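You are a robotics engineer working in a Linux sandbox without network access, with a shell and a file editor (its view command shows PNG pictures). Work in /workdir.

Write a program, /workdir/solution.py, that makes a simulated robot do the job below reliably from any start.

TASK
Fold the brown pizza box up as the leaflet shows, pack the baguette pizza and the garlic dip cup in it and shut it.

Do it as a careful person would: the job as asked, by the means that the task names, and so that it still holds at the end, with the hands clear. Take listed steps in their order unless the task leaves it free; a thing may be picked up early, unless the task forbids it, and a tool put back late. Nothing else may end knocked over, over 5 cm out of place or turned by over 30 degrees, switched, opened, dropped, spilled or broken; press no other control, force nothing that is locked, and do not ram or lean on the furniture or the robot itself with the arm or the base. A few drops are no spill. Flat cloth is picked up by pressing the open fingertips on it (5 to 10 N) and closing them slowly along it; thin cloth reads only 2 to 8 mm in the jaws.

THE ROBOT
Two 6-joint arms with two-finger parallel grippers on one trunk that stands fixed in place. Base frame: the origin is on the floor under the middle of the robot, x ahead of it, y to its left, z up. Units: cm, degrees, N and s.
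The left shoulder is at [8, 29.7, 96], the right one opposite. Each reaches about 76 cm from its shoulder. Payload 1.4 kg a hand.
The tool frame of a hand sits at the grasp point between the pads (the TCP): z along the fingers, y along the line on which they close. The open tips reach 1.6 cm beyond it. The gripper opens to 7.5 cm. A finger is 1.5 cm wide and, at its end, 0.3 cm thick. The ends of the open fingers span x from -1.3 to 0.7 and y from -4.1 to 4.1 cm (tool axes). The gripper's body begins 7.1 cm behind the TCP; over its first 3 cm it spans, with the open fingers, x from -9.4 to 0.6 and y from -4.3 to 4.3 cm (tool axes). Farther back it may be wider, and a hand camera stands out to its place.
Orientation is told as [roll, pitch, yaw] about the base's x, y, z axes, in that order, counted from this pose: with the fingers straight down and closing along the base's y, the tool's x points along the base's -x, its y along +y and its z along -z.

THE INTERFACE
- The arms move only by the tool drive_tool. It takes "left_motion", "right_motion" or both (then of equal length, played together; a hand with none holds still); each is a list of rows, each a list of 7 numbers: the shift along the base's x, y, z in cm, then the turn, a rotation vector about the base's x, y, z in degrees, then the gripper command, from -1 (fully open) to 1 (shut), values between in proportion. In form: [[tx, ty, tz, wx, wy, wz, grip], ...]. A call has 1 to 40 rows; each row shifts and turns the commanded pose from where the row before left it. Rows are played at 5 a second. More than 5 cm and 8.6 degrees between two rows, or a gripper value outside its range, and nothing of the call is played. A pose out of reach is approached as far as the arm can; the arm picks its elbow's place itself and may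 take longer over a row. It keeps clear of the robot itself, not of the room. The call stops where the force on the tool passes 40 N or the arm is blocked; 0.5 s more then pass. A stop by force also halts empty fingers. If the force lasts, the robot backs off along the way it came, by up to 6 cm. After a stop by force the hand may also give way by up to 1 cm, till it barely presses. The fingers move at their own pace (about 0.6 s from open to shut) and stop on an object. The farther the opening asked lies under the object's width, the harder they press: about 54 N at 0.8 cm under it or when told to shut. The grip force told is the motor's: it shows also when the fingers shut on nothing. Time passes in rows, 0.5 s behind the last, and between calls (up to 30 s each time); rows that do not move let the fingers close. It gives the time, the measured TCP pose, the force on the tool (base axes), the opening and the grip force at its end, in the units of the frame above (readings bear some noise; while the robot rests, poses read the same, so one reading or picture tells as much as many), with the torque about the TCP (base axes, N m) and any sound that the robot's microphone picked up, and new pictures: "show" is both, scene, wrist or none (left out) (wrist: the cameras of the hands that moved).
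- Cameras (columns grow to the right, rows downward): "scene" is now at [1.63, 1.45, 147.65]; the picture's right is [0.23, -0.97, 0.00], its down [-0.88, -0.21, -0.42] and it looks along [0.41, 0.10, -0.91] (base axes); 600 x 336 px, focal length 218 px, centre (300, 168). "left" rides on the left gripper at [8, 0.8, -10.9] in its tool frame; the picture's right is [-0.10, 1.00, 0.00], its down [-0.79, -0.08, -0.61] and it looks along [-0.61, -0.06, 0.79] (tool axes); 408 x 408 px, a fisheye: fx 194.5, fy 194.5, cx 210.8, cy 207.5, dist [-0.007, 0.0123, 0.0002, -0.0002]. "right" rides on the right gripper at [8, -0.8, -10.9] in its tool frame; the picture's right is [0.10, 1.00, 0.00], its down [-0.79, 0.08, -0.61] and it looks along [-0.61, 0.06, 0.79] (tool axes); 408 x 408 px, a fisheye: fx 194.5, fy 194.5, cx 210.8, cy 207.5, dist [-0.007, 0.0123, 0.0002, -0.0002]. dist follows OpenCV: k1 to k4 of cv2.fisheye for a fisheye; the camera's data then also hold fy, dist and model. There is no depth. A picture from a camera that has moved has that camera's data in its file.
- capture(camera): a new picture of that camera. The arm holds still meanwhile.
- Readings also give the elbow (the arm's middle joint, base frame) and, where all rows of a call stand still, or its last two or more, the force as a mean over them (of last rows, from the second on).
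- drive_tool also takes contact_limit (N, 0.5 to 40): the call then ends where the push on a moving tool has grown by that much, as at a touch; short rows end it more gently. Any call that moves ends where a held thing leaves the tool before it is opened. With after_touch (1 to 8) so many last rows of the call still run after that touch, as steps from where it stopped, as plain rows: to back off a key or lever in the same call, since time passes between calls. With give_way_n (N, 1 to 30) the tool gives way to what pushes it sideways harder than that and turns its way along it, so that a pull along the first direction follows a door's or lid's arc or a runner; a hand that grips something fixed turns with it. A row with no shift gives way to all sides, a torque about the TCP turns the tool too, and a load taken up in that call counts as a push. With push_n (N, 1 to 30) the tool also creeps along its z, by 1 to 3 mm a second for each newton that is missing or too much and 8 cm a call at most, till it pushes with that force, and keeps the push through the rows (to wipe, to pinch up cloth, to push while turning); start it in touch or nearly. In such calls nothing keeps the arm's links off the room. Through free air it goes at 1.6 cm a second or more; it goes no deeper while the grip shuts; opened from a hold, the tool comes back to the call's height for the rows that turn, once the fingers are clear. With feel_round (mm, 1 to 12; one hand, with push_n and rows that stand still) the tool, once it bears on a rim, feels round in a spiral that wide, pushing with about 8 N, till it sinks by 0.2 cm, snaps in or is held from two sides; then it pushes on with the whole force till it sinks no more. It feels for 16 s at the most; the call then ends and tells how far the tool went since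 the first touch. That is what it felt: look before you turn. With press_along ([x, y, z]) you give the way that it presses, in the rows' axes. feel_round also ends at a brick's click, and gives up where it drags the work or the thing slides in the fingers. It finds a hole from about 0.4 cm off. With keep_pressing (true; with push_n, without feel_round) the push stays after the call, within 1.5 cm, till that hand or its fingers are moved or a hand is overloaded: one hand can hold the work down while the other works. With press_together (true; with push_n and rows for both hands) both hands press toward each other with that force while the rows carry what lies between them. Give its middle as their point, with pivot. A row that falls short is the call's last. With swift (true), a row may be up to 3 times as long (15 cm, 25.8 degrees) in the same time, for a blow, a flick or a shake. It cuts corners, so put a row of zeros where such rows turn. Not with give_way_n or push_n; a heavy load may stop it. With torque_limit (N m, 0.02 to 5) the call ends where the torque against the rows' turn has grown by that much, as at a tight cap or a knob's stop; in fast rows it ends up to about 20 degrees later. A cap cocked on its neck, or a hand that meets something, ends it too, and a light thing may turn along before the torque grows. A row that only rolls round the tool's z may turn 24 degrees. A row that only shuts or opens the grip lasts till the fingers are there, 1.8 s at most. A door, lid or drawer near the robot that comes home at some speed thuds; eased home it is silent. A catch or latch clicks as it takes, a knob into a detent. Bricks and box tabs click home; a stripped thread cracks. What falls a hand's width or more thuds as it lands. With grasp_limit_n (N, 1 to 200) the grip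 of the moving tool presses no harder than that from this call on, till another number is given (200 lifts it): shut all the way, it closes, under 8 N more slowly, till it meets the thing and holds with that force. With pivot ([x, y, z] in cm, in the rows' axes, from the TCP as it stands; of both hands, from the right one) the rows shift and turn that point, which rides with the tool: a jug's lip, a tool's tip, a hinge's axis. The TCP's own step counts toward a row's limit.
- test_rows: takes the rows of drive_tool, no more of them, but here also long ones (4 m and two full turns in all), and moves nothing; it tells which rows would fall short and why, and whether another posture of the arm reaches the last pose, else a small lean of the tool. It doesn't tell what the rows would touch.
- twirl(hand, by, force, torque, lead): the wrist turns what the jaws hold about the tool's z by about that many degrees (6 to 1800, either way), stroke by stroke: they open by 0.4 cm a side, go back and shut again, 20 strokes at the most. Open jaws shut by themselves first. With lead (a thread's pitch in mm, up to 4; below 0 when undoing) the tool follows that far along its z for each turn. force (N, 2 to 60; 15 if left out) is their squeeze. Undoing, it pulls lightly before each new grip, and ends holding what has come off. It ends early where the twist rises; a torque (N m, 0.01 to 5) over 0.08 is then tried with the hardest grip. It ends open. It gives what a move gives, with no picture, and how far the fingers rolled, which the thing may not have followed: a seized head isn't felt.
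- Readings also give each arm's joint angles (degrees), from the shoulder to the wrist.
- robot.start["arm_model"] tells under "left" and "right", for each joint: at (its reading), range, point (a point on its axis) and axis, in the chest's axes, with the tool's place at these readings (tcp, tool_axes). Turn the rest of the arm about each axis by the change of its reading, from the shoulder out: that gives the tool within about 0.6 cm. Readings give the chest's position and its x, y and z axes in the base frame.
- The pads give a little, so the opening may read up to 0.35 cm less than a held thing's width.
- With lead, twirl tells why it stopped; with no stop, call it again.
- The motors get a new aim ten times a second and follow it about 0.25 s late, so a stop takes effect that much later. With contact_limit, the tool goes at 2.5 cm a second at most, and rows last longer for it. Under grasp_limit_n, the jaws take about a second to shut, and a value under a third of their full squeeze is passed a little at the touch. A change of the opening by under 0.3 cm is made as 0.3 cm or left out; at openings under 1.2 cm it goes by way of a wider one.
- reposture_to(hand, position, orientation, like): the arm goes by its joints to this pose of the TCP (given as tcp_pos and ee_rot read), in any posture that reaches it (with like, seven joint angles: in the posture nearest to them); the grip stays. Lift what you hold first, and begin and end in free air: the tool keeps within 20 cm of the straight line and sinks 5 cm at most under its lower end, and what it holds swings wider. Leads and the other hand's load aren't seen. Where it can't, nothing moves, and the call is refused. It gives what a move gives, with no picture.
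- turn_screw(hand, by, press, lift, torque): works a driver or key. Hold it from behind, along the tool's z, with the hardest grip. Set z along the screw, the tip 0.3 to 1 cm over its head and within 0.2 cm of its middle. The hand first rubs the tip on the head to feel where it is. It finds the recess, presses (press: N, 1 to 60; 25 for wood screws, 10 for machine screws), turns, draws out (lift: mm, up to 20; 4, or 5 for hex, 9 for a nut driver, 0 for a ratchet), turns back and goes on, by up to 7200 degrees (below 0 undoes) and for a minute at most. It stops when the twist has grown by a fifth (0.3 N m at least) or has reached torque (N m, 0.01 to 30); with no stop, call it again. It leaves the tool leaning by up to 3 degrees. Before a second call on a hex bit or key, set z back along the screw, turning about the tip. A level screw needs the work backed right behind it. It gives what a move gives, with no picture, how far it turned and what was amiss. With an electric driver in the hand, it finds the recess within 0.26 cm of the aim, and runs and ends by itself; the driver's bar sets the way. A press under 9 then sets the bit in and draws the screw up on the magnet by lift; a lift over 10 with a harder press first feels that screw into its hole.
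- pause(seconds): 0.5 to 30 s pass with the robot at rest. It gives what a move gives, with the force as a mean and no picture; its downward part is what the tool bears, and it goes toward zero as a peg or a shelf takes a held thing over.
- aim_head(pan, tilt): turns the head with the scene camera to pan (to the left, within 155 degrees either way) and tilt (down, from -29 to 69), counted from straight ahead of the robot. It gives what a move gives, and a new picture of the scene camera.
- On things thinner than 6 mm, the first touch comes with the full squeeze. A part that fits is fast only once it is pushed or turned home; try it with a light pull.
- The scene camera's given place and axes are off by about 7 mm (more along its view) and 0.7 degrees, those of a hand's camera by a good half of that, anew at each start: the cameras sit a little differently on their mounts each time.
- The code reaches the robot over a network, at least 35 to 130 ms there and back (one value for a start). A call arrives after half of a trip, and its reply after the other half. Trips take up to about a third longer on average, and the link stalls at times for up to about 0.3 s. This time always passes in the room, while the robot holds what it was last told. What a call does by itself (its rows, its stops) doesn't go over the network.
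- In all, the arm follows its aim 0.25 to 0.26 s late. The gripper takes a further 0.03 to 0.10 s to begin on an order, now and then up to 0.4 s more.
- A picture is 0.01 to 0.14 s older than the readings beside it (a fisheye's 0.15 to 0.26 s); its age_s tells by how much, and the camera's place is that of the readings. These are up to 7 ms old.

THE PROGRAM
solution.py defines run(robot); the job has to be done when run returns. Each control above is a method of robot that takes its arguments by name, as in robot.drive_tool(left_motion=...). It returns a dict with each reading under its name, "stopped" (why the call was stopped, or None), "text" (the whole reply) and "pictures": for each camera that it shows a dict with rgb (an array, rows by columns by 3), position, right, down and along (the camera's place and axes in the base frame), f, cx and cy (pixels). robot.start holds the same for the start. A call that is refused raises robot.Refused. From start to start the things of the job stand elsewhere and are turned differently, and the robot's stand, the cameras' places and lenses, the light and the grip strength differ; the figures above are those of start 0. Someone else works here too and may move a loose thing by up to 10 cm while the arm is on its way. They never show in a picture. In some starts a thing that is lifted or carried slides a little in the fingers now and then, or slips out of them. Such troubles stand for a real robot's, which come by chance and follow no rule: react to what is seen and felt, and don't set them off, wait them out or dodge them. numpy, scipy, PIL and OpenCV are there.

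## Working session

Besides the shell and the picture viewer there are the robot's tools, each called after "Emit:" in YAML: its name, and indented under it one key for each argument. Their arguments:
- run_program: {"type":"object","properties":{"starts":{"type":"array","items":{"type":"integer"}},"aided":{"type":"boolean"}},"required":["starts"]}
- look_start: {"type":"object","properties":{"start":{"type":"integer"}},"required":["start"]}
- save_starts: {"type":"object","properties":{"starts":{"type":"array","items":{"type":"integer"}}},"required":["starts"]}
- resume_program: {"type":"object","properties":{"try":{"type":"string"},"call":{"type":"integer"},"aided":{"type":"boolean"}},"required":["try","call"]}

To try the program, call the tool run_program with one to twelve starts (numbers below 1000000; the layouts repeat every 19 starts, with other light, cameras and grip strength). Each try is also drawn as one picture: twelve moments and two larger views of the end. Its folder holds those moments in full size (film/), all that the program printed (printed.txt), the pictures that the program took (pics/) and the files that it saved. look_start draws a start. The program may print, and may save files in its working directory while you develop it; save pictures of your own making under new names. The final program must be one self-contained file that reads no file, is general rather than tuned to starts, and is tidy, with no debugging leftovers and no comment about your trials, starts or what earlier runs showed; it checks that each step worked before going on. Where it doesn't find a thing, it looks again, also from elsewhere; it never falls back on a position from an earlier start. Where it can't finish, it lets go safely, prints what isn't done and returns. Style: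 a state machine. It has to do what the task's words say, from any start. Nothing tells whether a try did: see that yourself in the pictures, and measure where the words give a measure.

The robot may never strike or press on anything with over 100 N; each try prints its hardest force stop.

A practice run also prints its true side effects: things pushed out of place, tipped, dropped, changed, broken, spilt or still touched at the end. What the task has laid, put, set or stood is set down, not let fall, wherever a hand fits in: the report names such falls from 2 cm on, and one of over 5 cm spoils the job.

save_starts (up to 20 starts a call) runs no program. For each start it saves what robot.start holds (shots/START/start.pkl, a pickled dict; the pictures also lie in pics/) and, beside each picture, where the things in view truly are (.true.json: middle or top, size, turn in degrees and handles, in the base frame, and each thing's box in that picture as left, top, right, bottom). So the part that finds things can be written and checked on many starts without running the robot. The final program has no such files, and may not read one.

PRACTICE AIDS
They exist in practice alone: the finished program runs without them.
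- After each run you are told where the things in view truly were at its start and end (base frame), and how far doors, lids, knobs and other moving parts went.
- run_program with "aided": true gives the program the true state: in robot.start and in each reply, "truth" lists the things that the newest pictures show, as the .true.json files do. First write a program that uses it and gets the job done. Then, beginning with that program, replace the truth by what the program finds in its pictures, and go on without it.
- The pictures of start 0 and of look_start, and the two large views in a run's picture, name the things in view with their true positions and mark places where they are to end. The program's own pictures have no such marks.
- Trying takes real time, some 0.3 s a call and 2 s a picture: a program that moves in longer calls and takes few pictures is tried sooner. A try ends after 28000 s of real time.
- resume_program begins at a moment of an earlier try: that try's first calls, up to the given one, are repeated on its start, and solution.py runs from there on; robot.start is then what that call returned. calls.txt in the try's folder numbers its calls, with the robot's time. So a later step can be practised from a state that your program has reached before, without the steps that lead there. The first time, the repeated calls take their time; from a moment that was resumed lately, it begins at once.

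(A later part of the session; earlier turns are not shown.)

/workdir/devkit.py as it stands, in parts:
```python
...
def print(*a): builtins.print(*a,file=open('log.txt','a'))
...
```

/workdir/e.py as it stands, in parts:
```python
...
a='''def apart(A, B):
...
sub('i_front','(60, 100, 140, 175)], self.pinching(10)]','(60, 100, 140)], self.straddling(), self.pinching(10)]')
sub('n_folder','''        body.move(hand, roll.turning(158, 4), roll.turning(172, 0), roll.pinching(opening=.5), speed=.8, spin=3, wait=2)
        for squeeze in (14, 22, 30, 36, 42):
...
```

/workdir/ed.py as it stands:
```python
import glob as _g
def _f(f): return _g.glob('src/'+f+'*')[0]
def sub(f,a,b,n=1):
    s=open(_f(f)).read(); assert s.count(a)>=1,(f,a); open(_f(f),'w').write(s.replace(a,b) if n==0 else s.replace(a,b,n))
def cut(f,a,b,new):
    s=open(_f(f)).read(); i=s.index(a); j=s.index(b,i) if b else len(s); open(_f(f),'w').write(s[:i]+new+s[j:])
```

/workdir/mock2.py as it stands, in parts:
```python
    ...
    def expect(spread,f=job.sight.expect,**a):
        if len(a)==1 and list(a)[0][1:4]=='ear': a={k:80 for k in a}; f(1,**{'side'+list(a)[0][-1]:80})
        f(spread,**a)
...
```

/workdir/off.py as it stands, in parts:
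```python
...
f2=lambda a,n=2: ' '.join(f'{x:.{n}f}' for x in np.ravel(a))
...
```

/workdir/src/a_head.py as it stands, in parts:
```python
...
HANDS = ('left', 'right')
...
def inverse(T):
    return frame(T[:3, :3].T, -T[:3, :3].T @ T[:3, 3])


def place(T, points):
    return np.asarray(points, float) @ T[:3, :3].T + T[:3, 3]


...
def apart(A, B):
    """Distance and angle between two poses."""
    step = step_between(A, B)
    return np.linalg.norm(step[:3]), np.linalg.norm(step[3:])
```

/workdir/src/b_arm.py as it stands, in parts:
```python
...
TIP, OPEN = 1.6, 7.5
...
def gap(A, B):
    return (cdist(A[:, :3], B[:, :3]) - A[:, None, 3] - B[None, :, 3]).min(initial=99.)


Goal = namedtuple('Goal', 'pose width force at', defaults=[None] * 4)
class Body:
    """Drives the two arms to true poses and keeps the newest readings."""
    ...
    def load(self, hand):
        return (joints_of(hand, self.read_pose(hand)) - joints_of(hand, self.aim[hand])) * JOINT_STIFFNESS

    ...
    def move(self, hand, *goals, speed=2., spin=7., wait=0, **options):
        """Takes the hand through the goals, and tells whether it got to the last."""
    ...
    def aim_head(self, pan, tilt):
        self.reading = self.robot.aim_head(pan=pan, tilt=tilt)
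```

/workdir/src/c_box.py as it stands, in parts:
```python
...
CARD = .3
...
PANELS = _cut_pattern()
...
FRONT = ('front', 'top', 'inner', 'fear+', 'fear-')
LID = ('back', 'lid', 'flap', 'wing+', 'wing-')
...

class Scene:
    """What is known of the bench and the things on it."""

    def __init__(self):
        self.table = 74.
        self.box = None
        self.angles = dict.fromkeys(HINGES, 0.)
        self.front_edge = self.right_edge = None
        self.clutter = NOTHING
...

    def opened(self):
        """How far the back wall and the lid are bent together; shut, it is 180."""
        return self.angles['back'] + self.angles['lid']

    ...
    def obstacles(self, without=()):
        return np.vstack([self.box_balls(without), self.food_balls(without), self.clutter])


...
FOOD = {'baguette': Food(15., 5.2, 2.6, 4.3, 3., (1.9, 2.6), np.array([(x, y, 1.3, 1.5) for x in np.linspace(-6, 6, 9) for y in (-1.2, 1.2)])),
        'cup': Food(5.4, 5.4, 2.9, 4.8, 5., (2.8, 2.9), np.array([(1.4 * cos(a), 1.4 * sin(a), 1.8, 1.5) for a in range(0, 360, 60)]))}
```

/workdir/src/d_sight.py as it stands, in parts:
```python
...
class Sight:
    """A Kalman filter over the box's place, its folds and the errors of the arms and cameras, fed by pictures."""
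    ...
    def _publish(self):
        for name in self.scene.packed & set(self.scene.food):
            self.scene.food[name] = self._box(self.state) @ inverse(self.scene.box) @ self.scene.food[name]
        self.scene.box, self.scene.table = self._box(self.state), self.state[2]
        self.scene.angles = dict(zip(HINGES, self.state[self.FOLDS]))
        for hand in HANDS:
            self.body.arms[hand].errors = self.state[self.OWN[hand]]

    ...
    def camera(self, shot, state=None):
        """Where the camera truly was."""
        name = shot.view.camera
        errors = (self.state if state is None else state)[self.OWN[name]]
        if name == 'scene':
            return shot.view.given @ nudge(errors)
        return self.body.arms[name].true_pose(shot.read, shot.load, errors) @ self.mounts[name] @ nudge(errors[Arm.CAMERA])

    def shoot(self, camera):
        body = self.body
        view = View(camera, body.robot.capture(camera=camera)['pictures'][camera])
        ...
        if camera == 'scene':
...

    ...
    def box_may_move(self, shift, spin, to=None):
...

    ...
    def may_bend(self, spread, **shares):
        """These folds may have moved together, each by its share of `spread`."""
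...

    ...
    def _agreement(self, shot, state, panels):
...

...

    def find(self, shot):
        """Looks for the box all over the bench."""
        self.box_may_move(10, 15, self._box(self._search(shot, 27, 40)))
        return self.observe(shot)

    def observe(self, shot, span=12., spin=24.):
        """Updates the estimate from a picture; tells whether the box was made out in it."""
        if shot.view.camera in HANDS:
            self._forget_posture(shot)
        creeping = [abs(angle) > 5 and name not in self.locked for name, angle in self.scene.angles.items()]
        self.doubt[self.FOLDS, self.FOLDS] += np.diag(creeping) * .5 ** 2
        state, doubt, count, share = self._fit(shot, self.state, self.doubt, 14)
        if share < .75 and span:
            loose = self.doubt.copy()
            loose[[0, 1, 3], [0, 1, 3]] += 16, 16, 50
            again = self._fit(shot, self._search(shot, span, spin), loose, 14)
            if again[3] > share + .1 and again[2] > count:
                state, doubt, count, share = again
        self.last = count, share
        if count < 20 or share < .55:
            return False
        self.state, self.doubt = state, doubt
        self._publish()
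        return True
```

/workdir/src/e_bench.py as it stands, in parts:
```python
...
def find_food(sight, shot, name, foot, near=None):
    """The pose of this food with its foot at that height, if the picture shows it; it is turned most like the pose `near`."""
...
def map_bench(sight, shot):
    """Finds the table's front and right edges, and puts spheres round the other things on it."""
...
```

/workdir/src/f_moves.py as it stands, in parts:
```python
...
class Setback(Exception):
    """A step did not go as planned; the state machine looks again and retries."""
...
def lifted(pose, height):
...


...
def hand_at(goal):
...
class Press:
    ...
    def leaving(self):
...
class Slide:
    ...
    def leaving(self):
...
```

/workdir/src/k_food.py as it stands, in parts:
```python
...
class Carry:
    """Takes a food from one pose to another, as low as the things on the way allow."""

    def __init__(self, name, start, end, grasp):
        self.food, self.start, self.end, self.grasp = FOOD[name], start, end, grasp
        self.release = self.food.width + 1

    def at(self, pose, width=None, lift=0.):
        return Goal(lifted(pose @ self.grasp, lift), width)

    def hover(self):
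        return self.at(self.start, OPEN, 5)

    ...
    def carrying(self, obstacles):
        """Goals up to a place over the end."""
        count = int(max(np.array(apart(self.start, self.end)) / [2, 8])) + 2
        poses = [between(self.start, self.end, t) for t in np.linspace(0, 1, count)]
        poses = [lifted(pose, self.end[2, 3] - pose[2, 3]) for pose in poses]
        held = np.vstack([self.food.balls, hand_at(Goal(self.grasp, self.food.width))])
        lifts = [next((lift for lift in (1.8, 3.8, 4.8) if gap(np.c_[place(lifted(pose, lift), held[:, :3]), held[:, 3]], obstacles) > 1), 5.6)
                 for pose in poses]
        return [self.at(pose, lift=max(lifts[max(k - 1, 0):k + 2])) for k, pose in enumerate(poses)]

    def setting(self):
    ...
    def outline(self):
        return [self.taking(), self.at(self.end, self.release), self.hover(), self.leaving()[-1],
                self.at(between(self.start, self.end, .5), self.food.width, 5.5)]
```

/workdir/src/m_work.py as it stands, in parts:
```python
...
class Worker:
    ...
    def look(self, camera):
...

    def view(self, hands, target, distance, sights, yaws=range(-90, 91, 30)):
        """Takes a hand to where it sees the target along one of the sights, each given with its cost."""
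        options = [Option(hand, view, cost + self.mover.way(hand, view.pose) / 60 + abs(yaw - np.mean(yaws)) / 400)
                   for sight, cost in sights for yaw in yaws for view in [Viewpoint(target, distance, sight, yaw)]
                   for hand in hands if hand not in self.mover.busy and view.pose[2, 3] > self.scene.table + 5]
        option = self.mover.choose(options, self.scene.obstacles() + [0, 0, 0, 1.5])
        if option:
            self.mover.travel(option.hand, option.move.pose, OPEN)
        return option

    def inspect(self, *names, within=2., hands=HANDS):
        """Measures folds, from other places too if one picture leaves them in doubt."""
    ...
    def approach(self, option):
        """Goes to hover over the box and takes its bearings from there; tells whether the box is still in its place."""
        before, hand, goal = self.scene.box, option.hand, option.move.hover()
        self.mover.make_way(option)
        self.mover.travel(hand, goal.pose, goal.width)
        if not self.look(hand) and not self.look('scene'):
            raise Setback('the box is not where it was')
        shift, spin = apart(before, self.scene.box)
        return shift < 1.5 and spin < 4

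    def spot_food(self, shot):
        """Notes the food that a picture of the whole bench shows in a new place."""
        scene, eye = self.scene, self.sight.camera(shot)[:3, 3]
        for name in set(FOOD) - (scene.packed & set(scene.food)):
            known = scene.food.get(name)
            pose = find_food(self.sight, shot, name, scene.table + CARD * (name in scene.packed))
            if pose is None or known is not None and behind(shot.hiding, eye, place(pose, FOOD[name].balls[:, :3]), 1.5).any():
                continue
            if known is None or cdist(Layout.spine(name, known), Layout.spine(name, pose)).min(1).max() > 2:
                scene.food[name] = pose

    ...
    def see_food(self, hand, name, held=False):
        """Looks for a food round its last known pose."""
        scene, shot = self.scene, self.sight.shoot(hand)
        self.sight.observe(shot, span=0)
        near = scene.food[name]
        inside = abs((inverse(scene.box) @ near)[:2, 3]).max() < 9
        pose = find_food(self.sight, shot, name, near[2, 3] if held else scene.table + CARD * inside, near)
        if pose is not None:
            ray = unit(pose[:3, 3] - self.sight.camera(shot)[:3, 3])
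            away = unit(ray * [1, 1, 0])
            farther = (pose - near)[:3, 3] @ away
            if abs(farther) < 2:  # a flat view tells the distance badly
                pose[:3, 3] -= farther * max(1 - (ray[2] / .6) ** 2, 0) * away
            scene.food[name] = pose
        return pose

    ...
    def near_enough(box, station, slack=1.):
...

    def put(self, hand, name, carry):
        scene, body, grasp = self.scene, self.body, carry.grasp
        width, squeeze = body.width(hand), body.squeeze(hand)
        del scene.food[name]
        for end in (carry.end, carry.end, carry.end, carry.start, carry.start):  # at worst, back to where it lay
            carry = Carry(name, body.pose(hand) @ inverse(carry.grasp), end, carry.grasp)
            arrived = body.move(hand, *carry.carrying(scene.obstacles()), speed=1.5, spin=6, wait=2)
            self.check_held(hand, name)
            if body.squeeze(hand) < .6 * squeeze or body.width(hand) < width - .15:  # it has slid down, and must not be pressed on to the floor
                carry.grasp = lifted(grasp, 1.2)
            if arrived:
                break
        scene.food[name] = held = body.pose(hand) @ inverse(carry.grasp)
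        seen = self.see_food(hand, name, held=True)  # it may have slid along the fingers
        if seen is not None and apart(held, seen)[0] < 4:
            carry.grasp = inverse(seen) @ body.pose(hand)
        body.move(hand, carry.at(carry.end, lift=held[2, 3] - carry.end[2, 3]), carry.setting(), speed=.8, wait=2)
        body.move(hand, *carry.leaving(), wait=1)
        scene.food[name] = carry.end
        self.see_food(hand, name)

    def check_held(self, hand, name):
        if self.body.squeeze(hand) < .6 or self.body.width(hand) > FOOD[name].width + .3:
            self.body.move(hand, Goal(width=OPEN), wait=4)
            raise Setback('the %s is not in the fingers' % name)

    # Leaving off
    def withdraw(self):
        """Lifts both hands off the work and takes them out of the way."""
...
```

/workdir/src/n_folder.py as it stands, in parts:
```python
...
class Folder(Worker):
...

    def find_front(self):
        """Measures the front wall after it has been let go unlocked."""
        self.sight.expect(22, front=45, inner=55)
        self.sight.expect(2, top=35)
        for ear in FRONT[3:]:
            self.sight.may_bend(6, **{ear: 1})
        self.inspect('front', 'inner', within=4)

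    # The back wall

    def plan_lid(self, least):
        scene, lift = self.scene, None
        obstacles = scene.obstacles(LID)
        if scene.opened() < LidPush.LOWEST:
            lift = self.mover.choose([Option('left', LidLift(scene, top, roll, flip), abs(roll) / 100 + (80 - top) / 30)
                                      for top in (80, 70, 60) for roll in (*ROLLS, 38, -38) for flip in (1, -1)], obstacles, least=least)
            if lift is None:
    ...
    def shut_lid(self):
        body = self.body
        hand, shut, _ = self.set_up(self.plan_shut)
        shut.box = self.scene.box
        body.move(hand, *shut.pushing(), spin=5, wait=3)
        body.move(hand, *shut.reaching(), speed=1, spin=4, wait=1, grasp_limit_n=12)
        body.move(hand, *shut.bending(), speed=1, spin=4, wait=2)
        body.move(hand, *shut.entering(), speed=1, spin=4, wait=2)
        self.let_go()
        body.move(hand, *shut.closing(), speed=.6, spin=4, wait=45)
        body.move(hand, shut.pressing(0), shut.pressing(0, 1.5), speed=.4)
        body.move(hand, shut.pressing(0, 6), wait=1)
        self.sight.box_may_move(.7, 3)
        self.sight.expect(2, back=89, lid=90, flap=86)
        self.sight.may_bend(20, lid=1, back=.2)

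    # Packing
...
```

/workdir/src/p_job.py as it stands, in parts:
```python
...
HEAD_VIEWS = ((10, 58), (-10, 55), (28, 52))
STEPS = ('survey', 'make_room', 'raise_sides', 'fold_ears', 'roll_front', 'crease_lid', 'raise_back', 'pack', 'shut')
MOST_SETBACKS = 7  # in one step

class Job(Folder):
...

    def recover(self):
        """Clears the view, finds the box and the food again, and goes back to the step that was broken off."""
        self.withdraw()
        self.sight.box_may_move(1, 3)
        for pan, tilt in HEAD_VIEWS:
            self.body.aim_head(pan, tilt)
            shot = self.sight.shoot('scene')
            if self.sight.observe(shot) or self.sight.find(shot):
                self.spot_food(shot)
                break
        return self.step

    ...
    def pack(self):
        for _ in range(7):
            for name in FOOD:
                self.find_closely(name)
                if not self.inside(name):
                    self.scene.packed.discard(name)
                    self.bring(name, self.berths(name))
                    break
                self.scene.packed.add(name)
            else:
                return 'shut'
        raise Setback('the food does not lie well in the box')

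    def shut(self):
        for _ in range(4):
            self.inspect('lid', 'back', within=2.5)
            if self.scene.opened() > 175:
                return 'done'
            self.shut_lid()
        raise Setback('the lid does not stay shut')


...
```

```bash
cd /workdir && cat > e1.py <<'EOF'
exec(open('ed.py').read())
# C: several guesses
cut('d_sight','    def find(self, shot):','        if shot.view.camera in HANDS:','''    def reconsider(self, shot, guesses, spread=4., span=0., spin=0.):
        """Keeps the estimate that fits the picture best: from the folds as they were, or as in one of the guesses."""
        before = best = 0, self.state, self.doubt
        for guess in ({}, *guesses):
            self.state, self.doubt = before[1].copy(), before[2].copy()
            self.expect(spread, **guess)
            share = self.observe(shot, span, spin)
            if share > best[0] + .01:
                best = share, self.state, self.doubt
        share, self.state, self.doubt = best
        self._publish()
        return share

    def observe(self, shot, span=12., spin=24.):
        """Updates the estimate from a picture; gives the share of the edges that fit, or 0 if the box was not made out."""
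''')
sub('d_sight','''        self.last = count, share
        if count < 20 or share < .55:
            return False
        self.state, self.doubt = state, doubt
        self._publish()
        return True''','''        self.last = count, share
        if count < 20 or share < .55:
            return 0
        self.state, self.doubt = state, doubt
        self._publish()
        return share''')
EOF
python3 e1.py && cat > t.py <<'EOF'
import glob,pickle,re
for d in sorted(glob.glob('runs/0[678][0-9]_*')):
    out=[]
    for f in sorted(glob.glob(d+'/shot_*.pkl'))[-40:]:
        s=pickle.load(open(f,'rb')); a=s.get('ang',{})
        if 'lid' not in a or 'back' not in a: continue
        k=tuple(round(a.get(n,-99)) for n in ('back','lid','flap'))
        if k[0]+k[1]>60: out.append(f"{f[-8:-4]}{s['camera'][0]}:{k[0]},{k[1]},{k[2]}")
    if out: print(d[5:],' '.join(out[:9]))
EOF
python3 t.py
```

```text
066_start1 0572l:88,94,86
066_start14 0556l:89,93,87
066_start9 0587l:87,95,85
072_start12 0575l:89,93,87
072_start25 0712l:87,95,85
072_start4 0621l:89,93,87
076_start19 0630l:89,93,88
076_start21 0761l:89,93,87
076_start22 0842l:89,94,86
076_start24 0585l:89,93,87
076_start26 0635l:87,95,85 0640s:87,95,85 0643s:87,95,85
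076_start27 0614l:87,95,85
076_start29 0799l:89,93,87
076_start32 0769l:89,93,87
076_start53 0690l:88,93,87
076_start54 0655l:89,93,87
076_start55 0622l:89,93,87
076_start56 0643l:89,93,87
084_start59 0760l:90,93,88
084_start60 0814l:89,93,87
084_start61 0573l:89,93,87 0578s:89,93,87 0581s:89,93,87
084_start62 0605l:89,93,87
084_start63 0581l:89,93,87
084_start64 0641l:79,63,35 0643l:81,64,36 0648r:43,46,36 0649s:43,46,36 0652s:43,46,36 0654s:43,46,36 0656s:43,46,36 0660r:43,46,36 0661s:43,46,36
084_start65 0614l:88,94,86
084_start66 0578l:89,93,87
084_start67 0646l:89,93,88
084_start68 0620l:90,92,88
084_start70 0554l:89,93,87
```

```bash
cd /workdir && cat > t.py <<'EOF'
exec(open('off.py').read())
def tryit(f,gs,spread):
    out=[]
    for g in gs:
        S,sh,d=load(f,'before'); S.expect(spread,**dict(zip(('back','lid','flap'),g))); t=time.time()
        r=S.observe(sh,0); out.append(f"{g[0]+g[1]}>{S.scene.opened():.0f}:{S.last[0]}/{S.last[1]:.2f}")
    print(f[5:-4],sh.view.camera[0],round(d['ang']['back']+d['ang']['lid']),' '.join(out),f'{time.time()-t:.1f}s')
for f in '076_start26/shot_0635 076_start26/shot_0640 076_start26/shot_0643 084_start61/shot_0573 084_start61/shot_0578 084_start59/shot_0760 084_start60/shot_0814 084_start62/shot_0605 084_start63/shot_0581 084_start65/shot_0614 084_start66/shot_0578 084_start67/shot_0646 084_start68/shot_0620 084_start70/shot_0554'.split():
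    tryit('runs/'+f+'.pkl',[(89,93,87),(89,88,84),(89,83,80),(88,78,75),(88,70,70)],1.)
EOF
python3 t.py
```

```text
076_start26/shot_0635 l 182 182>180:284/0.95 177>179:352/0.98 172>174:265/0.80 166>173:245/0.75 158>171:232/0.71 0.1s
076_start26/shot_0640 s 182 182>181:272/1.00 177>177:321/1.00 172>175:312/0.97 166>170:306/0.88 158>159:258/0.80 0.1s
076_start26/shot_0643 s 182 182>181:272/1.00 177>177:320/1.00 172>175:314/0.98 166>170:308/0.89 158>159:257/0.80 0.1s
084_start61/shot_0573 l 182 182>181:286/0.97 177>179:353/0.98 172>174:267/0.81 166>173:253/0.77 158>171:242/0.74 0.1s
084_start61/shot_0578 s 182 182>181:280/1.00 177>177:322/1.00 172>175:315/0.99 166>170:308/0.89 158>160:267/0.82 0.1s
084_start59/shot_0760 l 182 182>182:284/0.97 177>179:352/0.98 172>175:347/0.87 166>175:272/0.82 158>174:257/0.76 0.1s
084_start60/shot_0814 l 182 182>182:222/0.98 177>177:254/0.94 172>177:253/0.94 166>177:255/0.93 158>158:135/0.49 0.1s
084_start62/shot_0605 l 182 182>182:209/1.01 177>177:264/0.90 172>178:321/0.96 166>178:289/1.00 158>177:216/0.81 0.1s
084_start63/shot_0581 l 182 182>182:283/0.96 177>177:307/0.90 172>177:321/0.93 166>177:327/0.96 158>177:322/0.94 0.1s
084_start65/shot_0614 l 182 182>182:291/0.99 177>177:313/0.92 172>177:323/0.94 166>177:321/0.94 158>177:315/0.91 0.1s
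084_start66/shot_0578 l 182 182>179:242/0.90 177>177:251/0.85 172>177:266/0.89 166>177:225/0.78 158>177:326/0.91 0.1s
084_start67/shot_0646 l 182 182>182:248/0.97 177>177:270/0.91 172>177:319/0.93 166>177:321/0.95 158>177:320/0.94 0.1s
084_start68/shot_0620 l 182 182>182:258/0.98 177>177:276/0.90 172>177:321/0.93 166>177:321/0.94 158>177:315/0.92 0.1s
084_start70/shot_0554 l 182 182>182:204/1.00 177>177:256/0.88 172>177:318/0.93 166>178:309/0.96 158>177:226/0.80 0.1s
```

```bash
cd /workdir && cat > e1.py <<'EOF'
exec(open('ed.py').read())
# A
sub('k_food','''        held = np.vstack([self.food.balls, hand_at(Goal(self.grasp, self.food.width))])
        lifts = [next((lift for lift in (1.8, 3.8, 4.8) if gap(np.c_[place(lifted(pose, lift), held[:, :3]), held[:, 3]], obstacles) > 1), 5.6)
                 for pose in poses]''','''        held = np.vstack([self.food.balls, self.food.balls - [0, 0, self.SAG, 0], hand_at(Goal(self.grasp, self.food.width))])
        lifts = [next((lift for lift in (1.8, 3.8, 5.2) if gap(np.c_[place(lifted(pose, lift), held[:, :3]), held[:, 3]], obstacles) > 1), self.HIGH)
                 for pose in poses]''')
sub('k_food','''allow."""

    def __init__''','''allow."""
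    SAG, HIGH = 1.2, 6.8  # how far it may slide down in the fingers, and the lift that then still clears a wall

    def __init__''')
sub('k_food','self.food.width, 5.5)]','self.food.width, self.HIGH)]')
# B
sub('c_box','''    def opened(self):''','''    def over_floor(self, pose):
        return abs((inverse(self.box) @ pose)[:2, 3]).max() < 9

    def opened(self):''')
sub('m_work','''        inside = abs((inverse(scene.box) @ near)[:2, 3]).max() < 9
        pose = find_food(self.sight, shot, name, near[2, 3] if held else scene.table + CARD * inside, near)''','''        pose = find_food(self.sight, shot, name, near[2, 3] if held else scene.table + CARD * scene.over_floor(near), near)''')
cut('m_work','        if not self.look(hand) and not self.look(\'scene\'):\n            raise Setback(\'the box is not where it was\')','    def spot_food','''        if not self.sees_box(hand):
            raise Setback('the box is not where it was')
        return self.near_enough(before, self.scene.box, 1.25)

''')
sub('m_work','''    def view(self, hands''','''    def sees_box(self, hand):
        return bool(self.look(hand) or self.look('scene'))

    def view(self, hands''')
cut('m_work','    def put(self','    def check_held','''    def put(self, hand, name, carry):
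        """Sets the held food down at the carry's end or, if it cannot get there or the box has gone from there, where it lay."""
        scene, body, box, grasp = self.scene, self.body, self.scene.box, carry.grasp
        width, squeeze = body.width(hand), body.squeeze(hand)
        for end in (carry.end, carry.end, carry.end, carry.start, carry.start):
            packing = abs((inverse(box) @ end)[:2, 3]).max() < 9
            carry = Carry(name, body.pose(hand) @ inverse(carry.grasp), end, carry.grasp)
            arrived = body.move(hand, *carry.carrying(scene.obstacles([name])), speed=1.5, spin=6, wait=2)
            self.check_held(hand, name)
            if body.squeeze(hand) < .6 * squeeze or body.width(hand) < width - .15:  # it has slid down, and must not be pressed on to the floor
                carry.grasp = lifted(grasp, Carry.SAG)
            scene.food[name] = held = body.pose(hand) @ inverse(carry.grasp)
            if arrived and (not packing or self.sees_box(hand) and self.near_enough(box, scene.box, 1.25)):
                break
        seen = self.see_food(hand, name, held=True)  # it may have slid along the fingers
        if seen is not None and apart(held, seen)[0] < 4:
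            carry.grasp = inverse(seen) @ body.pose(hand)
        body.move(hand, carry.at(carry.end, lift=held[2, 3] - carry.end[2, 3]), carry.setting(), speed=.8, wait=2)
        body.move(hand, *carry.leaving(), wait=1)
        scene.food[name] = carry.end
        self.see_food(hand, name)

''')
sub('m_work','''            self.body.move(hand, Goal(width=OPEN), wait=4)
''','''            self.body.move(hand, Goal(width=OPEN), wait=4)
            del self.scene.food[name]
''')
sub('m_work','''            packing = abs((inverse(box) @ end)[:2, 3]).max() < 9
''','''            packing = over_floor(box, end)
''')
sub('m_work','scene.over_floor(near)','over_floor(scene.box, near)')
sub('c_box','''    def over_floor(self, pose):
        return abs((inverse(self.box) @ pose)[:2, 3]).max() < 9

''','')
sub('c_box','''class Scene:''','''def over_floor(box, pose):
    return abs((inverse(box) @ pose)[:2, 3]).max() < 9


class Scene:''')
# C, D
cut('p_job','    def recover(self):','        self.spot_food(shot)\n        map_bench','''    def find_box(self):
        """Clears the view and finds the box, whose loose folds may have sprung elsewhere, and the food."""
        self.withdraw()
        self.sight.box_may_move(1, 3)
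        guesses = FRONT_RESTS if self.step == 'roll_front' else LID_RESTS if self.step in STEPS[-3:] else ()
        for pan, tilt in HEAD_VIEWS:
            self.body.aim_head(pan, tilt)
            shot = self.sight.shoot('scene')
            if self.sight.reconsider(shot, guesses, 27, 40):
                self.spot_food(shot)
                return shot
        raise Setback('the box is not in sight')

    def recover(self):
        self.find_box()
        return self.step

    def survey(self):
        map_bench(self.sight, self.find_box())
''')
sub('p_job','''self.find_box())
        self.spot_food(shot)
        map_bench(self.sight, shot)
''','''self.find_box())
''')
sub('p_job','''MOST_SETBACKS''','''FRONT_RESTS = [dict(zip(FRONT, angles)) for angles in ((52, 55, 42), (52, 53, 64), (90, 74, 106), (22, 22, 12))]
LID_RESTS = [dict(zip(LID, angles)) for angles in ((15, 3), (36, 3), (45, 25), (45, 48), (58, 58), (80, 60), (88, 75))]
MOST_SETBACKS''')
sub('p_job','''        for _ in range(7):
            for name in FOOD:''','''        for _ in range(7):
            self.find_box()
            for name in FOOD:''')
sub('p_job','''            self.inspect('lid', 'back', within=2.5)
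            if self.scene.opened() > 175:
                return 'done'
            self.shut_lid()
''','''            if self.scene.opened() < SHUT:
                self.inspect('lid', 'back', within=2.5)
                self.shut_lid()
                self.find_box()
            if self.scene.opened() >= SHUT:
                return 'done'
''')
sub('p_job','MOST_SETBACKS = 7  # in one step','SHUT = 172.  # a lid that rests this far down has its flap behind the front wall\nMOST_SETBACKS = 7  # in one step')
sub('n_folder','''        self.sight.expect(2, back=89, lid=90, flap=86)
        self.sight.may_bend(20, lid=1, back=.2)
''','''        self.sight.expect(1.2, back=89, lid=92, flap=86)
''')
cut('n_folder','    def find_front','    # The back wall','''    def find_front(self):
        """Measures the front wall after it has been let go unlocked."""
        for name, spread in zip(FRONT, (6, 2, 9, 6, 6)):
            self.sight.may_bend(spread, **{name: 1})
        self.inspect('front', 'inner', within=4)

''')
cut('d_sight','    def reconsider','    def observe','''    def reconsider(self, shot, guesses, span, spin):
        """Keeps the estimate that fits the picture best: from the folds as they were, or as in one of the guesses."""
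        state, doubt = self.state, self.doubt
        best = 0, state, doubt
        for reach in (0, span):
            for guess in ({}, *guesses) if best[0] < .8 else ():
                self.state, self.doubt = state.copy(), doubt.copy()
                self.expect(4, **guess)
                share = self.observe(shot, reach, spin)
                if share > best[0] + .01:
                    best = share, self.state, self.doubt
        share, self.state, self.doubt = best
        self._publish()
        return share

''')
EOF
python3 e1.py && cat > t.py <<'EOF'
exec(open('off.py').read())
def tryit(f,gs,prior=None,shift=None):
    S,sh,d=load('runs/'+f+'.pkl','before'); t=time.time()
    if prior: S.expect(1.2,**prior)
    if shift is not None: S.state[[0,1,3]]+=shift
    S.box_may_move(1,3)
    r=S.reconsider(sh,gs,27,40); b=d['T']['brown pizza box']
    print(f,sh.view.camera[0],f'{r:.2f}',f2(S.state[[0,1,3]]-[*b['centre'][:2],b['yaw']],1),' '.join(f"{n}={S.scene.angles[n]:.0f}/{d['ang'][n]:.0f}" for n in gs[0] if n in d['ang']),f'{time.time()-t:.1f}s')
shut=dict(back=89,lid=92,flap=86)
for f in '076_start26/shot_0640 084_start61/shot_0578 084_start64/shot_0649 084_start64/shot_0652 084_start64/shot_0654 084_start64/shot_0656'.split():
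    tryit(f,LID_RESTS,shut); tryit(f,LID_RESTS,shut,[6,-7,12]); tryit(f,LID_RESTS,dict(back=36,lid=3))
for f in '076_start19/shot_0332 076_start21/shot_0319 076_start22/shot_0373 076_start22/shot_0453 076_start29/shot_0390 076_start32/shot_0372 076_start53/shot_0356 076_start56/shot_0370'.split():
    tryit(f,FRONT_RESTS,dict(front=0,top=12,inner=5)); tryit(f,FRONT_RESTS,dict(front=89.5,top=78,inner=102))
EOF
python3 t.py
```

```text
076_start26/shot_0640 s 1.00 0.3 -0.3 0.2 back=87/87 lid=91/95 2.9s
076_start26/shot_0640 s 1.00 0.3 -0.3 0.2 back=87/87 lid=91/95 14.6s
076_start26/shot_0640 s 1.00 0.3 -0.4 0.2 back=58/87 lid=58/95 2.9s
084_start61/shot_0578 s 1.00 0.8 -0.1 -0.1 back=88/89 lid=92/93 2.9s
084_start61/shot_0578 s 1.00 0.8 -0.1 -0.0 back=88/89 lid=92/93 14.8s
084_start61/shot_0578 s 0.99 0.8 -0.3 0.2 back=58/89 lid=58/93 3.1s
084_start64/shot_0649 s 0.98 -0.1 -0.3 -0.3 back=46/43 lid=42/46 2.9s
084_start64/shot_0649 s 0.97 0.1 -0.4 -0.3 back=41/43 lid=48/46 14.3s
084_start64/shot_0649 s 0.98 -0.1 -0.3 -0.3 back=46/43 lid=42/46 3.0s
084_start64/shot_0652 s 0.90 -0.1 -0.4 -0.3 back=46/43 lid=42/46 3.2s
084_start64/shot_0652 s 0.90 -0.1 -0.4 -0.2 back=46/43 lid=42/46 3.3s
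084_start64/shot_0652 s 0.90 -0.1 -0.4 -0.3 back=46/43 lid=42/46 3.2s
084_start64/shot_0654 s 0.91 -0.1 -0.4 -0.3 back=46/43 lid=43/46 3.1s
084_start64/shot_0654 s 0.91 -0.1 -0.4 -0.3 back=46/43 lid=43/46 2.9s
084_start64/shot_0654 s 0.91 -0.1 -0.4 -0.3 back=46/43 lid=43/46 3.0s
084_start64/shot_0656 s 0.90 -0.1 -0.4 -0.2 back=46/43 lid=42/46 3.0s
084_start64/shot_0656 s 0.90 -0.1 -0.4 -0.2 back=46/43 lid=42/46 3.4s
084_start64/shot_0656 s 0.90 -0.1 -0.4 -0.2 back=46/43 lid=42/46 3.5s
076_start19/shot_0332 s 1.00 1.0 0.2 -0.3 front=50/52 top=54/56 inner=43/40 1.8s
076_start19/shot_0332 s 1.00 1.0 0.2 -0.3 front=50/52 top=54/56 inner=43/40 1.8s
076_start21/shot_0319 s 1.00 0.3 -0.1 -0.0 front=51/52 top=53/56 inner=42/36 1.8s
076_start21/shot_0319 s 1.00 0.3 -0.1 -0.0 front=51/52 top=53/56 inner=42/36 1.8s
076_start22/shot_0373 s 1.01 -0.4 0.6 0.4 front=52/52 top=56/52 inner=44/64 1.8s
076_start22/shot_0373 s 1.01 -0.4 0.6 0.4 front=52/52 top=56/52 inner=44/64 1.9s
076_start22/shot_0453 s 1.02 -0.2 0.4 0.9 front=52/90 top=55/70 inner=42/108 1.7s
076_start22/shot_0453 s 1.02 -0.2 0.4 0.9 front=52/90 top=55/70 inner=42/108 1.8s
076_start29/shot_0390 s 1.00 -0.4 -0.6 0.3 front=50/52 top=54/56 inner=43/37 1.8s
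076_start29/shot_0390 s 1.00 -0.4 -0.6 0.3 front=50/52 top=54/56 inner=43/37 1.8s
076_start32/shot_0372 s 1.00 -0.5 -0.0 0.2 front=51/52 top=56/54 inner=45/65 1.9s
076_start32/shot_0372 s 1.00 -0.5 -0.0 0.2 front=51/52 top=56/54 inner=45/65 1.9s
076_start53/shot_0356 s 1.01 0.4 0.0 0.5 front=51/52 top=56/56 inner=45/49 2.0s
076_start53/shot_0356 s 1.01 0.4 0.0 0.5 front=51/52 top=56/56 inner=45/49 1.9s
076_start56/shot_0370 s 1.00 -0.2 -0.1 0.6 front=52/90 top=55/77 inner=42/102 1.8s
076_start56/shot_0370 s 1.00 -0.1 -0.2 0.6 front=88/90 top=78/77 inner=102/102 1.8s
```

```bash
cd /workdir && cat > t.py <<'EOF'
exec(open('off.py').read())
def tryit(f,gs,names):
    out=[]
    for g in gs:
        S,sh,d=load('runs/'+f+'.pkl','before'); S.box_may_move(1,3); S.expect(1.2 if g.get('lid')==92 else 4,**g)
        r=S.observe(sh,0)
        out.append(','.join(f'{S.scene.angles[n]:.0f}' for n in names)+f":{S.last[1]:.2f}/{S._agreement(sh,S.state,range(15)):.0f}")
    print(f[4:],sh.view.camera[0],[round(d['ang'][n]) for n in names],'  '.join(out))
shut=dict(back=89,lid=92,flap=86)
for f in '076_start26/shot_0640 084_start61/shot_0578 084_start61/shot_0573 084_start66/shot_0578 084_start64/shot_0649 084_start64/shot_0652 084_start64/shot_0648'.split():
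    tryit(f,[shut]+LID_RESTS,('back','lid'))
for f in '076_start19/shot_0332 076_start21/shot_0319 076_start22/shot_0373 076_start22/shot_0453 076_start29/shot_0390 076_start32/shot_0372 076_start53/shot_0356 076_start56/shot_0370 076_start32/shot_0346 076_start32/shot_0408 076_start22/shot_0465 076_start55/shot_0363'.split():
    tryit(f,FRONT_RESTS+[dict(front=0,top=12,inner=5)],FRONT[:3])
EOF
python3 t.py
```

```text
start26/shot_0640 s [87, 95] 87,91:1.00/200  15,3:0.96/49  36,3:0.97/38  45,25:0.97/29  45,48:0.97/39  58,58:1.00/60  88,88:1.00/195  87,89:1.00/194
start61/shot_0578 s [89, 93] 88,92:1.00/175  15,3:0.97/56  36,3:0.97/45  45,25:0.98/37  45,48:0.98/38  58,58:0.99/76  90,86:0.99/201  89,88:0.99/205
start61/shot_0573 l [89, 93] 88,92:0.95/224  15,3:0.95/119  36,3:0.95/119  45,25:0.95/112  45,48:0.95/111  58,58:0.98/87  80,60:0.98/61  89,85:0.81/172
start66/shot_0578 l [89, 93] 85,92:0.96/156  15,3:0.94/80  36,3:0.94/78  45,25:0.94/78  45,48:0.94/69  58,58:0.94/-21  80,60:0.51/33  88,75:0.97/-35
start64/shot_0649 s [43, 46] 89,92:0.60/48  15,3:0.92/16  36,3:0.92/26  46,42:0.98/185  41,48:0.97/188  58,58:0.90/-1  80,60:0.88/-8  94,81:0.64/80
start64/shot_0652 s [43, 46] 89,92:0.59/60  15,3:0.82/23  36,3:0.82/34  46,42:0.90/194  41,48:0.91/195  58,58:0.78/10  80,60:0.46/18  88,75:0.48/72
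start64/shot_0648 r [43, 46] 89,91:0.57/101  15,3:0.72/61  36,3:0.73/75  48,39:0.72/141  43,46:0.74/139  58,58:0.71/24  80,60:0.66/23  88,75:0.62/27
start19/shot_0332 s [52, 56, 40] 50,54,43:1.00/252  50,49,62:1.00/252  90,74,106:0.82/137  22,22,12:0.95/151  0,12,5:0.95/150
start21/shot_0319 s [52, 56, 36] 51,53,42:1.00/252  51,48,62:1.00/252  90,74,106:0.90/138  22,22,12:0.96/148  0,12,5:0.95/147
start22/shot_0373 s [52, 52, 64] 52,56,44:1.01/235  52,52,64:1.01/234  90,74,106:1.01/127  22,22,12:0.96/134  0,12,5:0.96/132
start22/shot_0453 s [90, 70, 108] 52,55,42:1.02/113  52,53,64:1.02/113  91,74,106:1.00/188  22,22,12:1.01/125  0,12,5:1.01/126
start29/shot_0390 s [52, 56, 37] 50,54,43:1.00/248  50,49,62:1.00/248  90,74,106:0.84/127  22,22,12:0.96/149  0,12,5:0.95/147
start32/shot_0372 s [52, 54, 65] 51,56,45:1.00/240  51,51,64:1.00/242  90,74,106:0.99/129  22,22,12:0.96/136  0,12,5:0.95/134
start53/shot_0356 s [52, 56, 49] 51,56,45:1.01/237  51,50,63:1.01/238  90,74,106:0.85/115  22,22,12:0.96/135  0,12,5:0.96/133
start56/shot_0370 s [90, 77, 102] 52,55,42:1.00/128  52,53,64:1.00/124  87,75,107:1.00/208  22,22,12:1.00/142  0,12,5:1.00/143
start32/shot_0346 s [90, 70, 108] 52,55,42:1.00/131  52,53,64:1.00/129  89,74,106:1.00/203  22,22,12:0.99/140  0,12,5:0.99/142
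start32/shot_0408 s [90, 70, 108] 52,55,42:1.00/125  52,53,64:1.00/127  90,74,106:1.00/195  22,22,12:0.99/136  0,12,5:0.99/137
start22/shot_0465 r [52, 51, 64] 51,62,49:0.97/152  51,53,63:0.97/151  91,74,106:0.92/141  22,22,12:0.94/104  0,12,5:0.94/99
start55/shot_0363 l [52, 54, 63] 57,63,50:0.98/143  53,54,64:0.98/141  90,74,106:0.97/47  22,22,12:0.93/77  -5,9,3:0.92/97
```

```bash
cd /workdir && cat > e1.py <<'EOF'
exec(open('ed.py').read())
cut('d_sight','    def reconsider','    def observe','''    def reconsider(self, shot, guesses):
        """Looks for the box all over the bench, with its folds as they were or as in the guess that fits best."""
        state, doubt = self.state, self.doubt
        best = 0, state, doubt
        for guess in ({}, *guesses):
            self.state, self.doubt = state.copy(), doubt.copy()
            self.expect(4, **guess)
            score = self.observe(shot, 27, 40) and self._agreement(shot, self.state, range(len(PANELS)))
            if score > 1.05 * best[0]:
                best = score, self.state, self.doubt
        score, self.state, self.doubt = best
        self._publish()
        return score > 0

''')
sub('d_sight','gives the share of the edges that fit, or 0 if the box was not made out.','tells whether the box was made out in it.')
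sub('d_sight','''            return 0
        self.state, self.doubt = state, doubt
        self._publish()
        return share''','''            return False
        self.state, self.doubt = state, doubt
        self._publish()
        return True''')
sub('p_job','reconsider(shot, guesses, 27, 40)','reconsider(shot, guesses)')
EOF
python3 e1.py && cat > t.py <<'EOF'
exec(open('off.py').read())
def tryit(f,gs,prior=None,shift=None):
    S,sh,d=load('runs/'+f+'.pkl','before'); t=time.time()
    if prior: S.expect(1.2,**prior)
    if shift is not None: S.state[[0,1,3]]+=shift
    S.box_may_move(1,3)
    r=S.reconsider(sh,gs); b=d['T']['brown pizza box']
    print(f,sh.view.camera[0],r,f2(S.state[[0,1,3]]-[*b['centre'][:2],b['yaw']],1),' '.join(f"{n}={S.scene.angles[n]:.0f}/{d['ang'][n]:.0f}" for n in gs[0] if n in d['ang']),f'{time.time()-t:.1f}s')
shut=dict(back=89,lid=92,flap=86)
for f in '076_start26/shot_0640 084_start61/shot_0578 084_start64/shot_0649 084_start64/shot_0652'.split():
    tryit(f,LID_RESTS,shut); tryit(f,LID_RESTS,shut,[6,-7,12]); tryit(f,LID_RESTS,dict(back=36,lid=3),[-3,4,-10])
for f in '076_start19/shot_0332 076_start22/shot_0373 076_start22/shot_0453 076_start56/shot_0370'.split():
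    tryit(f,FRONT_RESTS,dict(front=0,top=12,inner=5),[5,5,10]); tryit(f,FRONT_RESTS,dict(front=89.5,top=78,inner=102))
EOF
python3 t.py > /tmp/o1 & cd /workdir && cat > t2.py <<'EOF'
exec(open('off.py').read())
# the first look of a run
for f in sorted(glob.glob('runs/084_*/shot_000[0-9].pkl')+glob.glob('runs/076_*/shot_000[0-9].pkl')+glob.glob('runs/072_*/shot_000[0-9].pkl')):
    S,sh,d=load(f)
    if sh.view.camera!='scene' or 'brown pizza box' not in d['T']: continue
    S2=Sight(Body(R),Scene()); S2.box_may_move(1,3); t=time.time(); r=S2.reconsider(sh,())
    print(f[5:-4],r,f2((S2.state-S.state)[:4],1),S2.last,f'{time.time()-t:.1f}')
EOF
python3 t2.py; wait; cat /tmp/o1
```

```text
072_start12/shot_0004 True -0.0 -0.0 -0.0 0.0 (np.int64(277), np.float64(1.0)) 1.3
072_start19/shot_0004 True 0.0 -0.0 -0.0 0.0 (np.int64(277), np.float64(1.0)) 1.2
072_start21/shot_0004 True 0.0 -0.0 -0.0 -0.0 (np.int64(277), np.float64(1.0072727272727273)) 1.4
072_start22/shot_0004 True 0.0 0.0 -0.0 0.0 (np.int64(269), np.float64(0.9711191335740073)) 0.3
072_start24/shot_0004 True -0.0 -0.0 -0.0 0.0 (np.int64(259), np.float64(0.9350180505415162)) 0.2
072_start25/shot_0004 True 0.0 -0.0 -0.0 -0.0 (np.int64(273), np.float64(1.011111111111111)) 1.4
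072_start26/shot_0004 True 0.0 -0.0 -0.0 -0.0 (np.int64(261), np.float64(1.0)) 1.5
072_start27/shot_0004 True 0.0 0.0 -0.0 -0.0 (np.int64(277), np.float64(1.0)) 1.2
072_start29/shot_0004 True 0.0 0.0 0.0 0.0 (np.int64(250), np.float64(1.0121457489878543)) 0.5
072_start30/shot_0004 True 0.0 0.0 -0.0 0.0 (np.int64(270), np.float64(0.9782608695652174)) 0.4
072_start32/shot_0004 True 0.0 -0.0 -0.0 -0.0 (np.int64(276), np.float64(1.0)) 0.3
072_start4/shot_0004 True 0.0 -0.0 -0.0 -0.0 (np.int64(276), np.float64(1.0)) 1.3
076_start19/shot_0004 True 0.0 -0.0 -0.0 0.0 (np.int64(276), np.float64(0.9963898916967509)) 1.8
076_start21/shot_0004 True 0.0 -0.0 -0.0 -0.0 (np.int64(277), np.float64(1.0072727272727273)) 1.5
076_start22/shot_0004 True 0.0 0.0 -0.0 0.0 (np.int64(268), np.float64(0.9675090252707581)) 0.2
076_start24/shot_0004 True -0.0 0.0 -0.0 0.0 (np.int64(259), np.float64(0.9350180505415162)) 0.2
076_start26/shot_0004 True 0.0 -0.0 -0.0 -0.0 (np.int64(261), np.float64(1.0077220077220077)) 1.7
076_start27/shot_0004 True 0.0 0.0 -0.0 -0.0 (np.int64(277), np.float64(1.0)) 1.8
076_start29/shot_0004 True 0.0 0.0 0.0 0.0 (np.int64(251), np.float64(1.0203252032520325)) 0.2
076_start32/shot_0004 True 0.0 -0.0 -0.0 -0.0 (np.int64(276), np.float64(1.0)) 0.3
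076_start53/shot_0004 True 0.0 0.0 -0.0 -0.0 (np.int64(277), np.float64(1.0)) 0.5
076_start54/shot_0004 True 0.0 -0.0 -0.0 -0.0 (np.int64(276), np.float64(1.0)) 1.3
076_start55/shot_0004 True 0.0 -0.0 -0.0 -0.0 (np.int64(277), np.float64(1.0)) 1.4
076_start56/shot_0004 True -0.0 -0.0 0.0 -0.0 (np.int64(277), np.float64(1.0)) 0.3
084_start59/shot_0004 True 0.0 -0.0 -0.0 -0.0 (np.int64(277), np.float64(1.0)) 1.6
084_start60/shot_0004 True 0.0 0.0 -0.0 0.0 (np.int64(267), np.float64(0.967391304347826)) 0.2
084_start61/shot_0004 True 0.0 -0.0 -0.0 -0.0 (np.int64(276), np.float64(1.0)) 1.7
084_start62/shot_0004 True -0.0 0.0 -0.0 0.0 (np.int64(258), np.float64(0.9347826086956522)) 0.3
084_start63/shot_0004 True 0.0 -0.0 -0.0 -0.0 (np.int64(274), np.float64(1.0073529411764706)) 1.3
084_start64/shot_0004 True 0.0 -0.0 -0.0 -0.0 (np.int64(261), np.float64(1.01953125)) 1.5
084_start65/shot_0004 True 0.0 0.0 -0.0 0.0 (np.int64(276), np.float64(0.9963898916967509)) 1.3
084_start66/shot_0004 True 0.0 -0.0 -0.0 0.0 (np.int64(277), np.float64(1.0)) 0.1
084_start67/shot_0004 True 0.0 0.0 -0.0 0.0 (np.int64(257), np.float64(1.0198412698412698)) 0.2
084_start68/shot_0004 True 0.0 0.0 -0.0 0.0 (np.int64(270), np.float64(0.9782608695652174)) 0.2
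084_start69/shot_0004 True -0.0 -0.0 -0.0 0.0 (np.int64(277), np.float64(1.0)) 0.1
084_start70/shot_0004 True 0.0 0.0 0.0 -0.0 (np.int64(276), np.float64(1.0)) 0.5
076_start26/shot_0640 s True 0.3 -0.3 0.2 back=87/87 lid=91/95 5.4s
076_start26/shot_0640 s True 0.3 -0.3 0.2 back=87/87 lid=91/95 23.2s
076_start26/shot_0640 s True 0.2 -0.2 -0.3 back=89/87 lid=87/95 7.6s
084_start61/shot_0578 s True 0.8 -0.1 -0.4 back=90/89 lid=86/93 4.2s
084_start61/shot_0578 s True 0.8 -0.1 -0.3 back=89/89 lid=86/93 13.3s
084_start61/shot_0578 s True 0.8 -0.1 -0.6 back=90/89 lid=86/93 4.2s
084_start64/shot_0649 s True -0.1 -0.3 -0.3 back=46/43 lid=42/46 5.0s
084_start64/shot_0649 s True 0.1 -0.4 -0.3 back=41/43 lid=48/46 12.7s
084_start64/shot_0649 s True -0.2 -0.2 -0.6 back=47/43 lid=41/46 5.7s
084_start64/shot_0652 s True -0.1 -0.4 -0.3 back=46/43 lid=42/46 5.6s
084_start64/shot_0652 s True -0.1 -0.4 -0.2 back=46/43 lid=42/46 6.9s
084_start64/shot_0652 s True 0.1 -0.4 -0.3 back=41/43 lid=48/46 7.4s
076_start19/shot_0332 s True 1.0 0.2 -0.2 front=50/52 top=54/56 inner=43/40 1.9s
076_start19/shot_0332 s True 1.0 0.2 -0.3 front=50/52 top=54/56 inner=43/40 2.9s
076_start22/shot_0373 s True -0.4 0.7 0.5 front=52/52 top=56/52 inner=44/64 1.8s
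076_start22/shot_0373 s True -0.4 0.6 0.4 front=52/52 top=56/52 inner=44/64 2.8s
076_start22/shot_0453 s True -0.2 0.5 0.9 front=90/90 top=75/70 inner=107/108 1.7s
076_start22/shot_0453 s True -0.2 0.6 0.8 front=90/90 top=78/70 inner=102/108 1.6s
076_start56/shot_0370 s True -0.1 -0.2 0.6 front=87/90 top=75/77 inner=107/102 1.6s
076_start56/shot_0370 s True -0.1 -0.2 0.6 front=88/90 top=78/77 inner=102/102 1.7s
```

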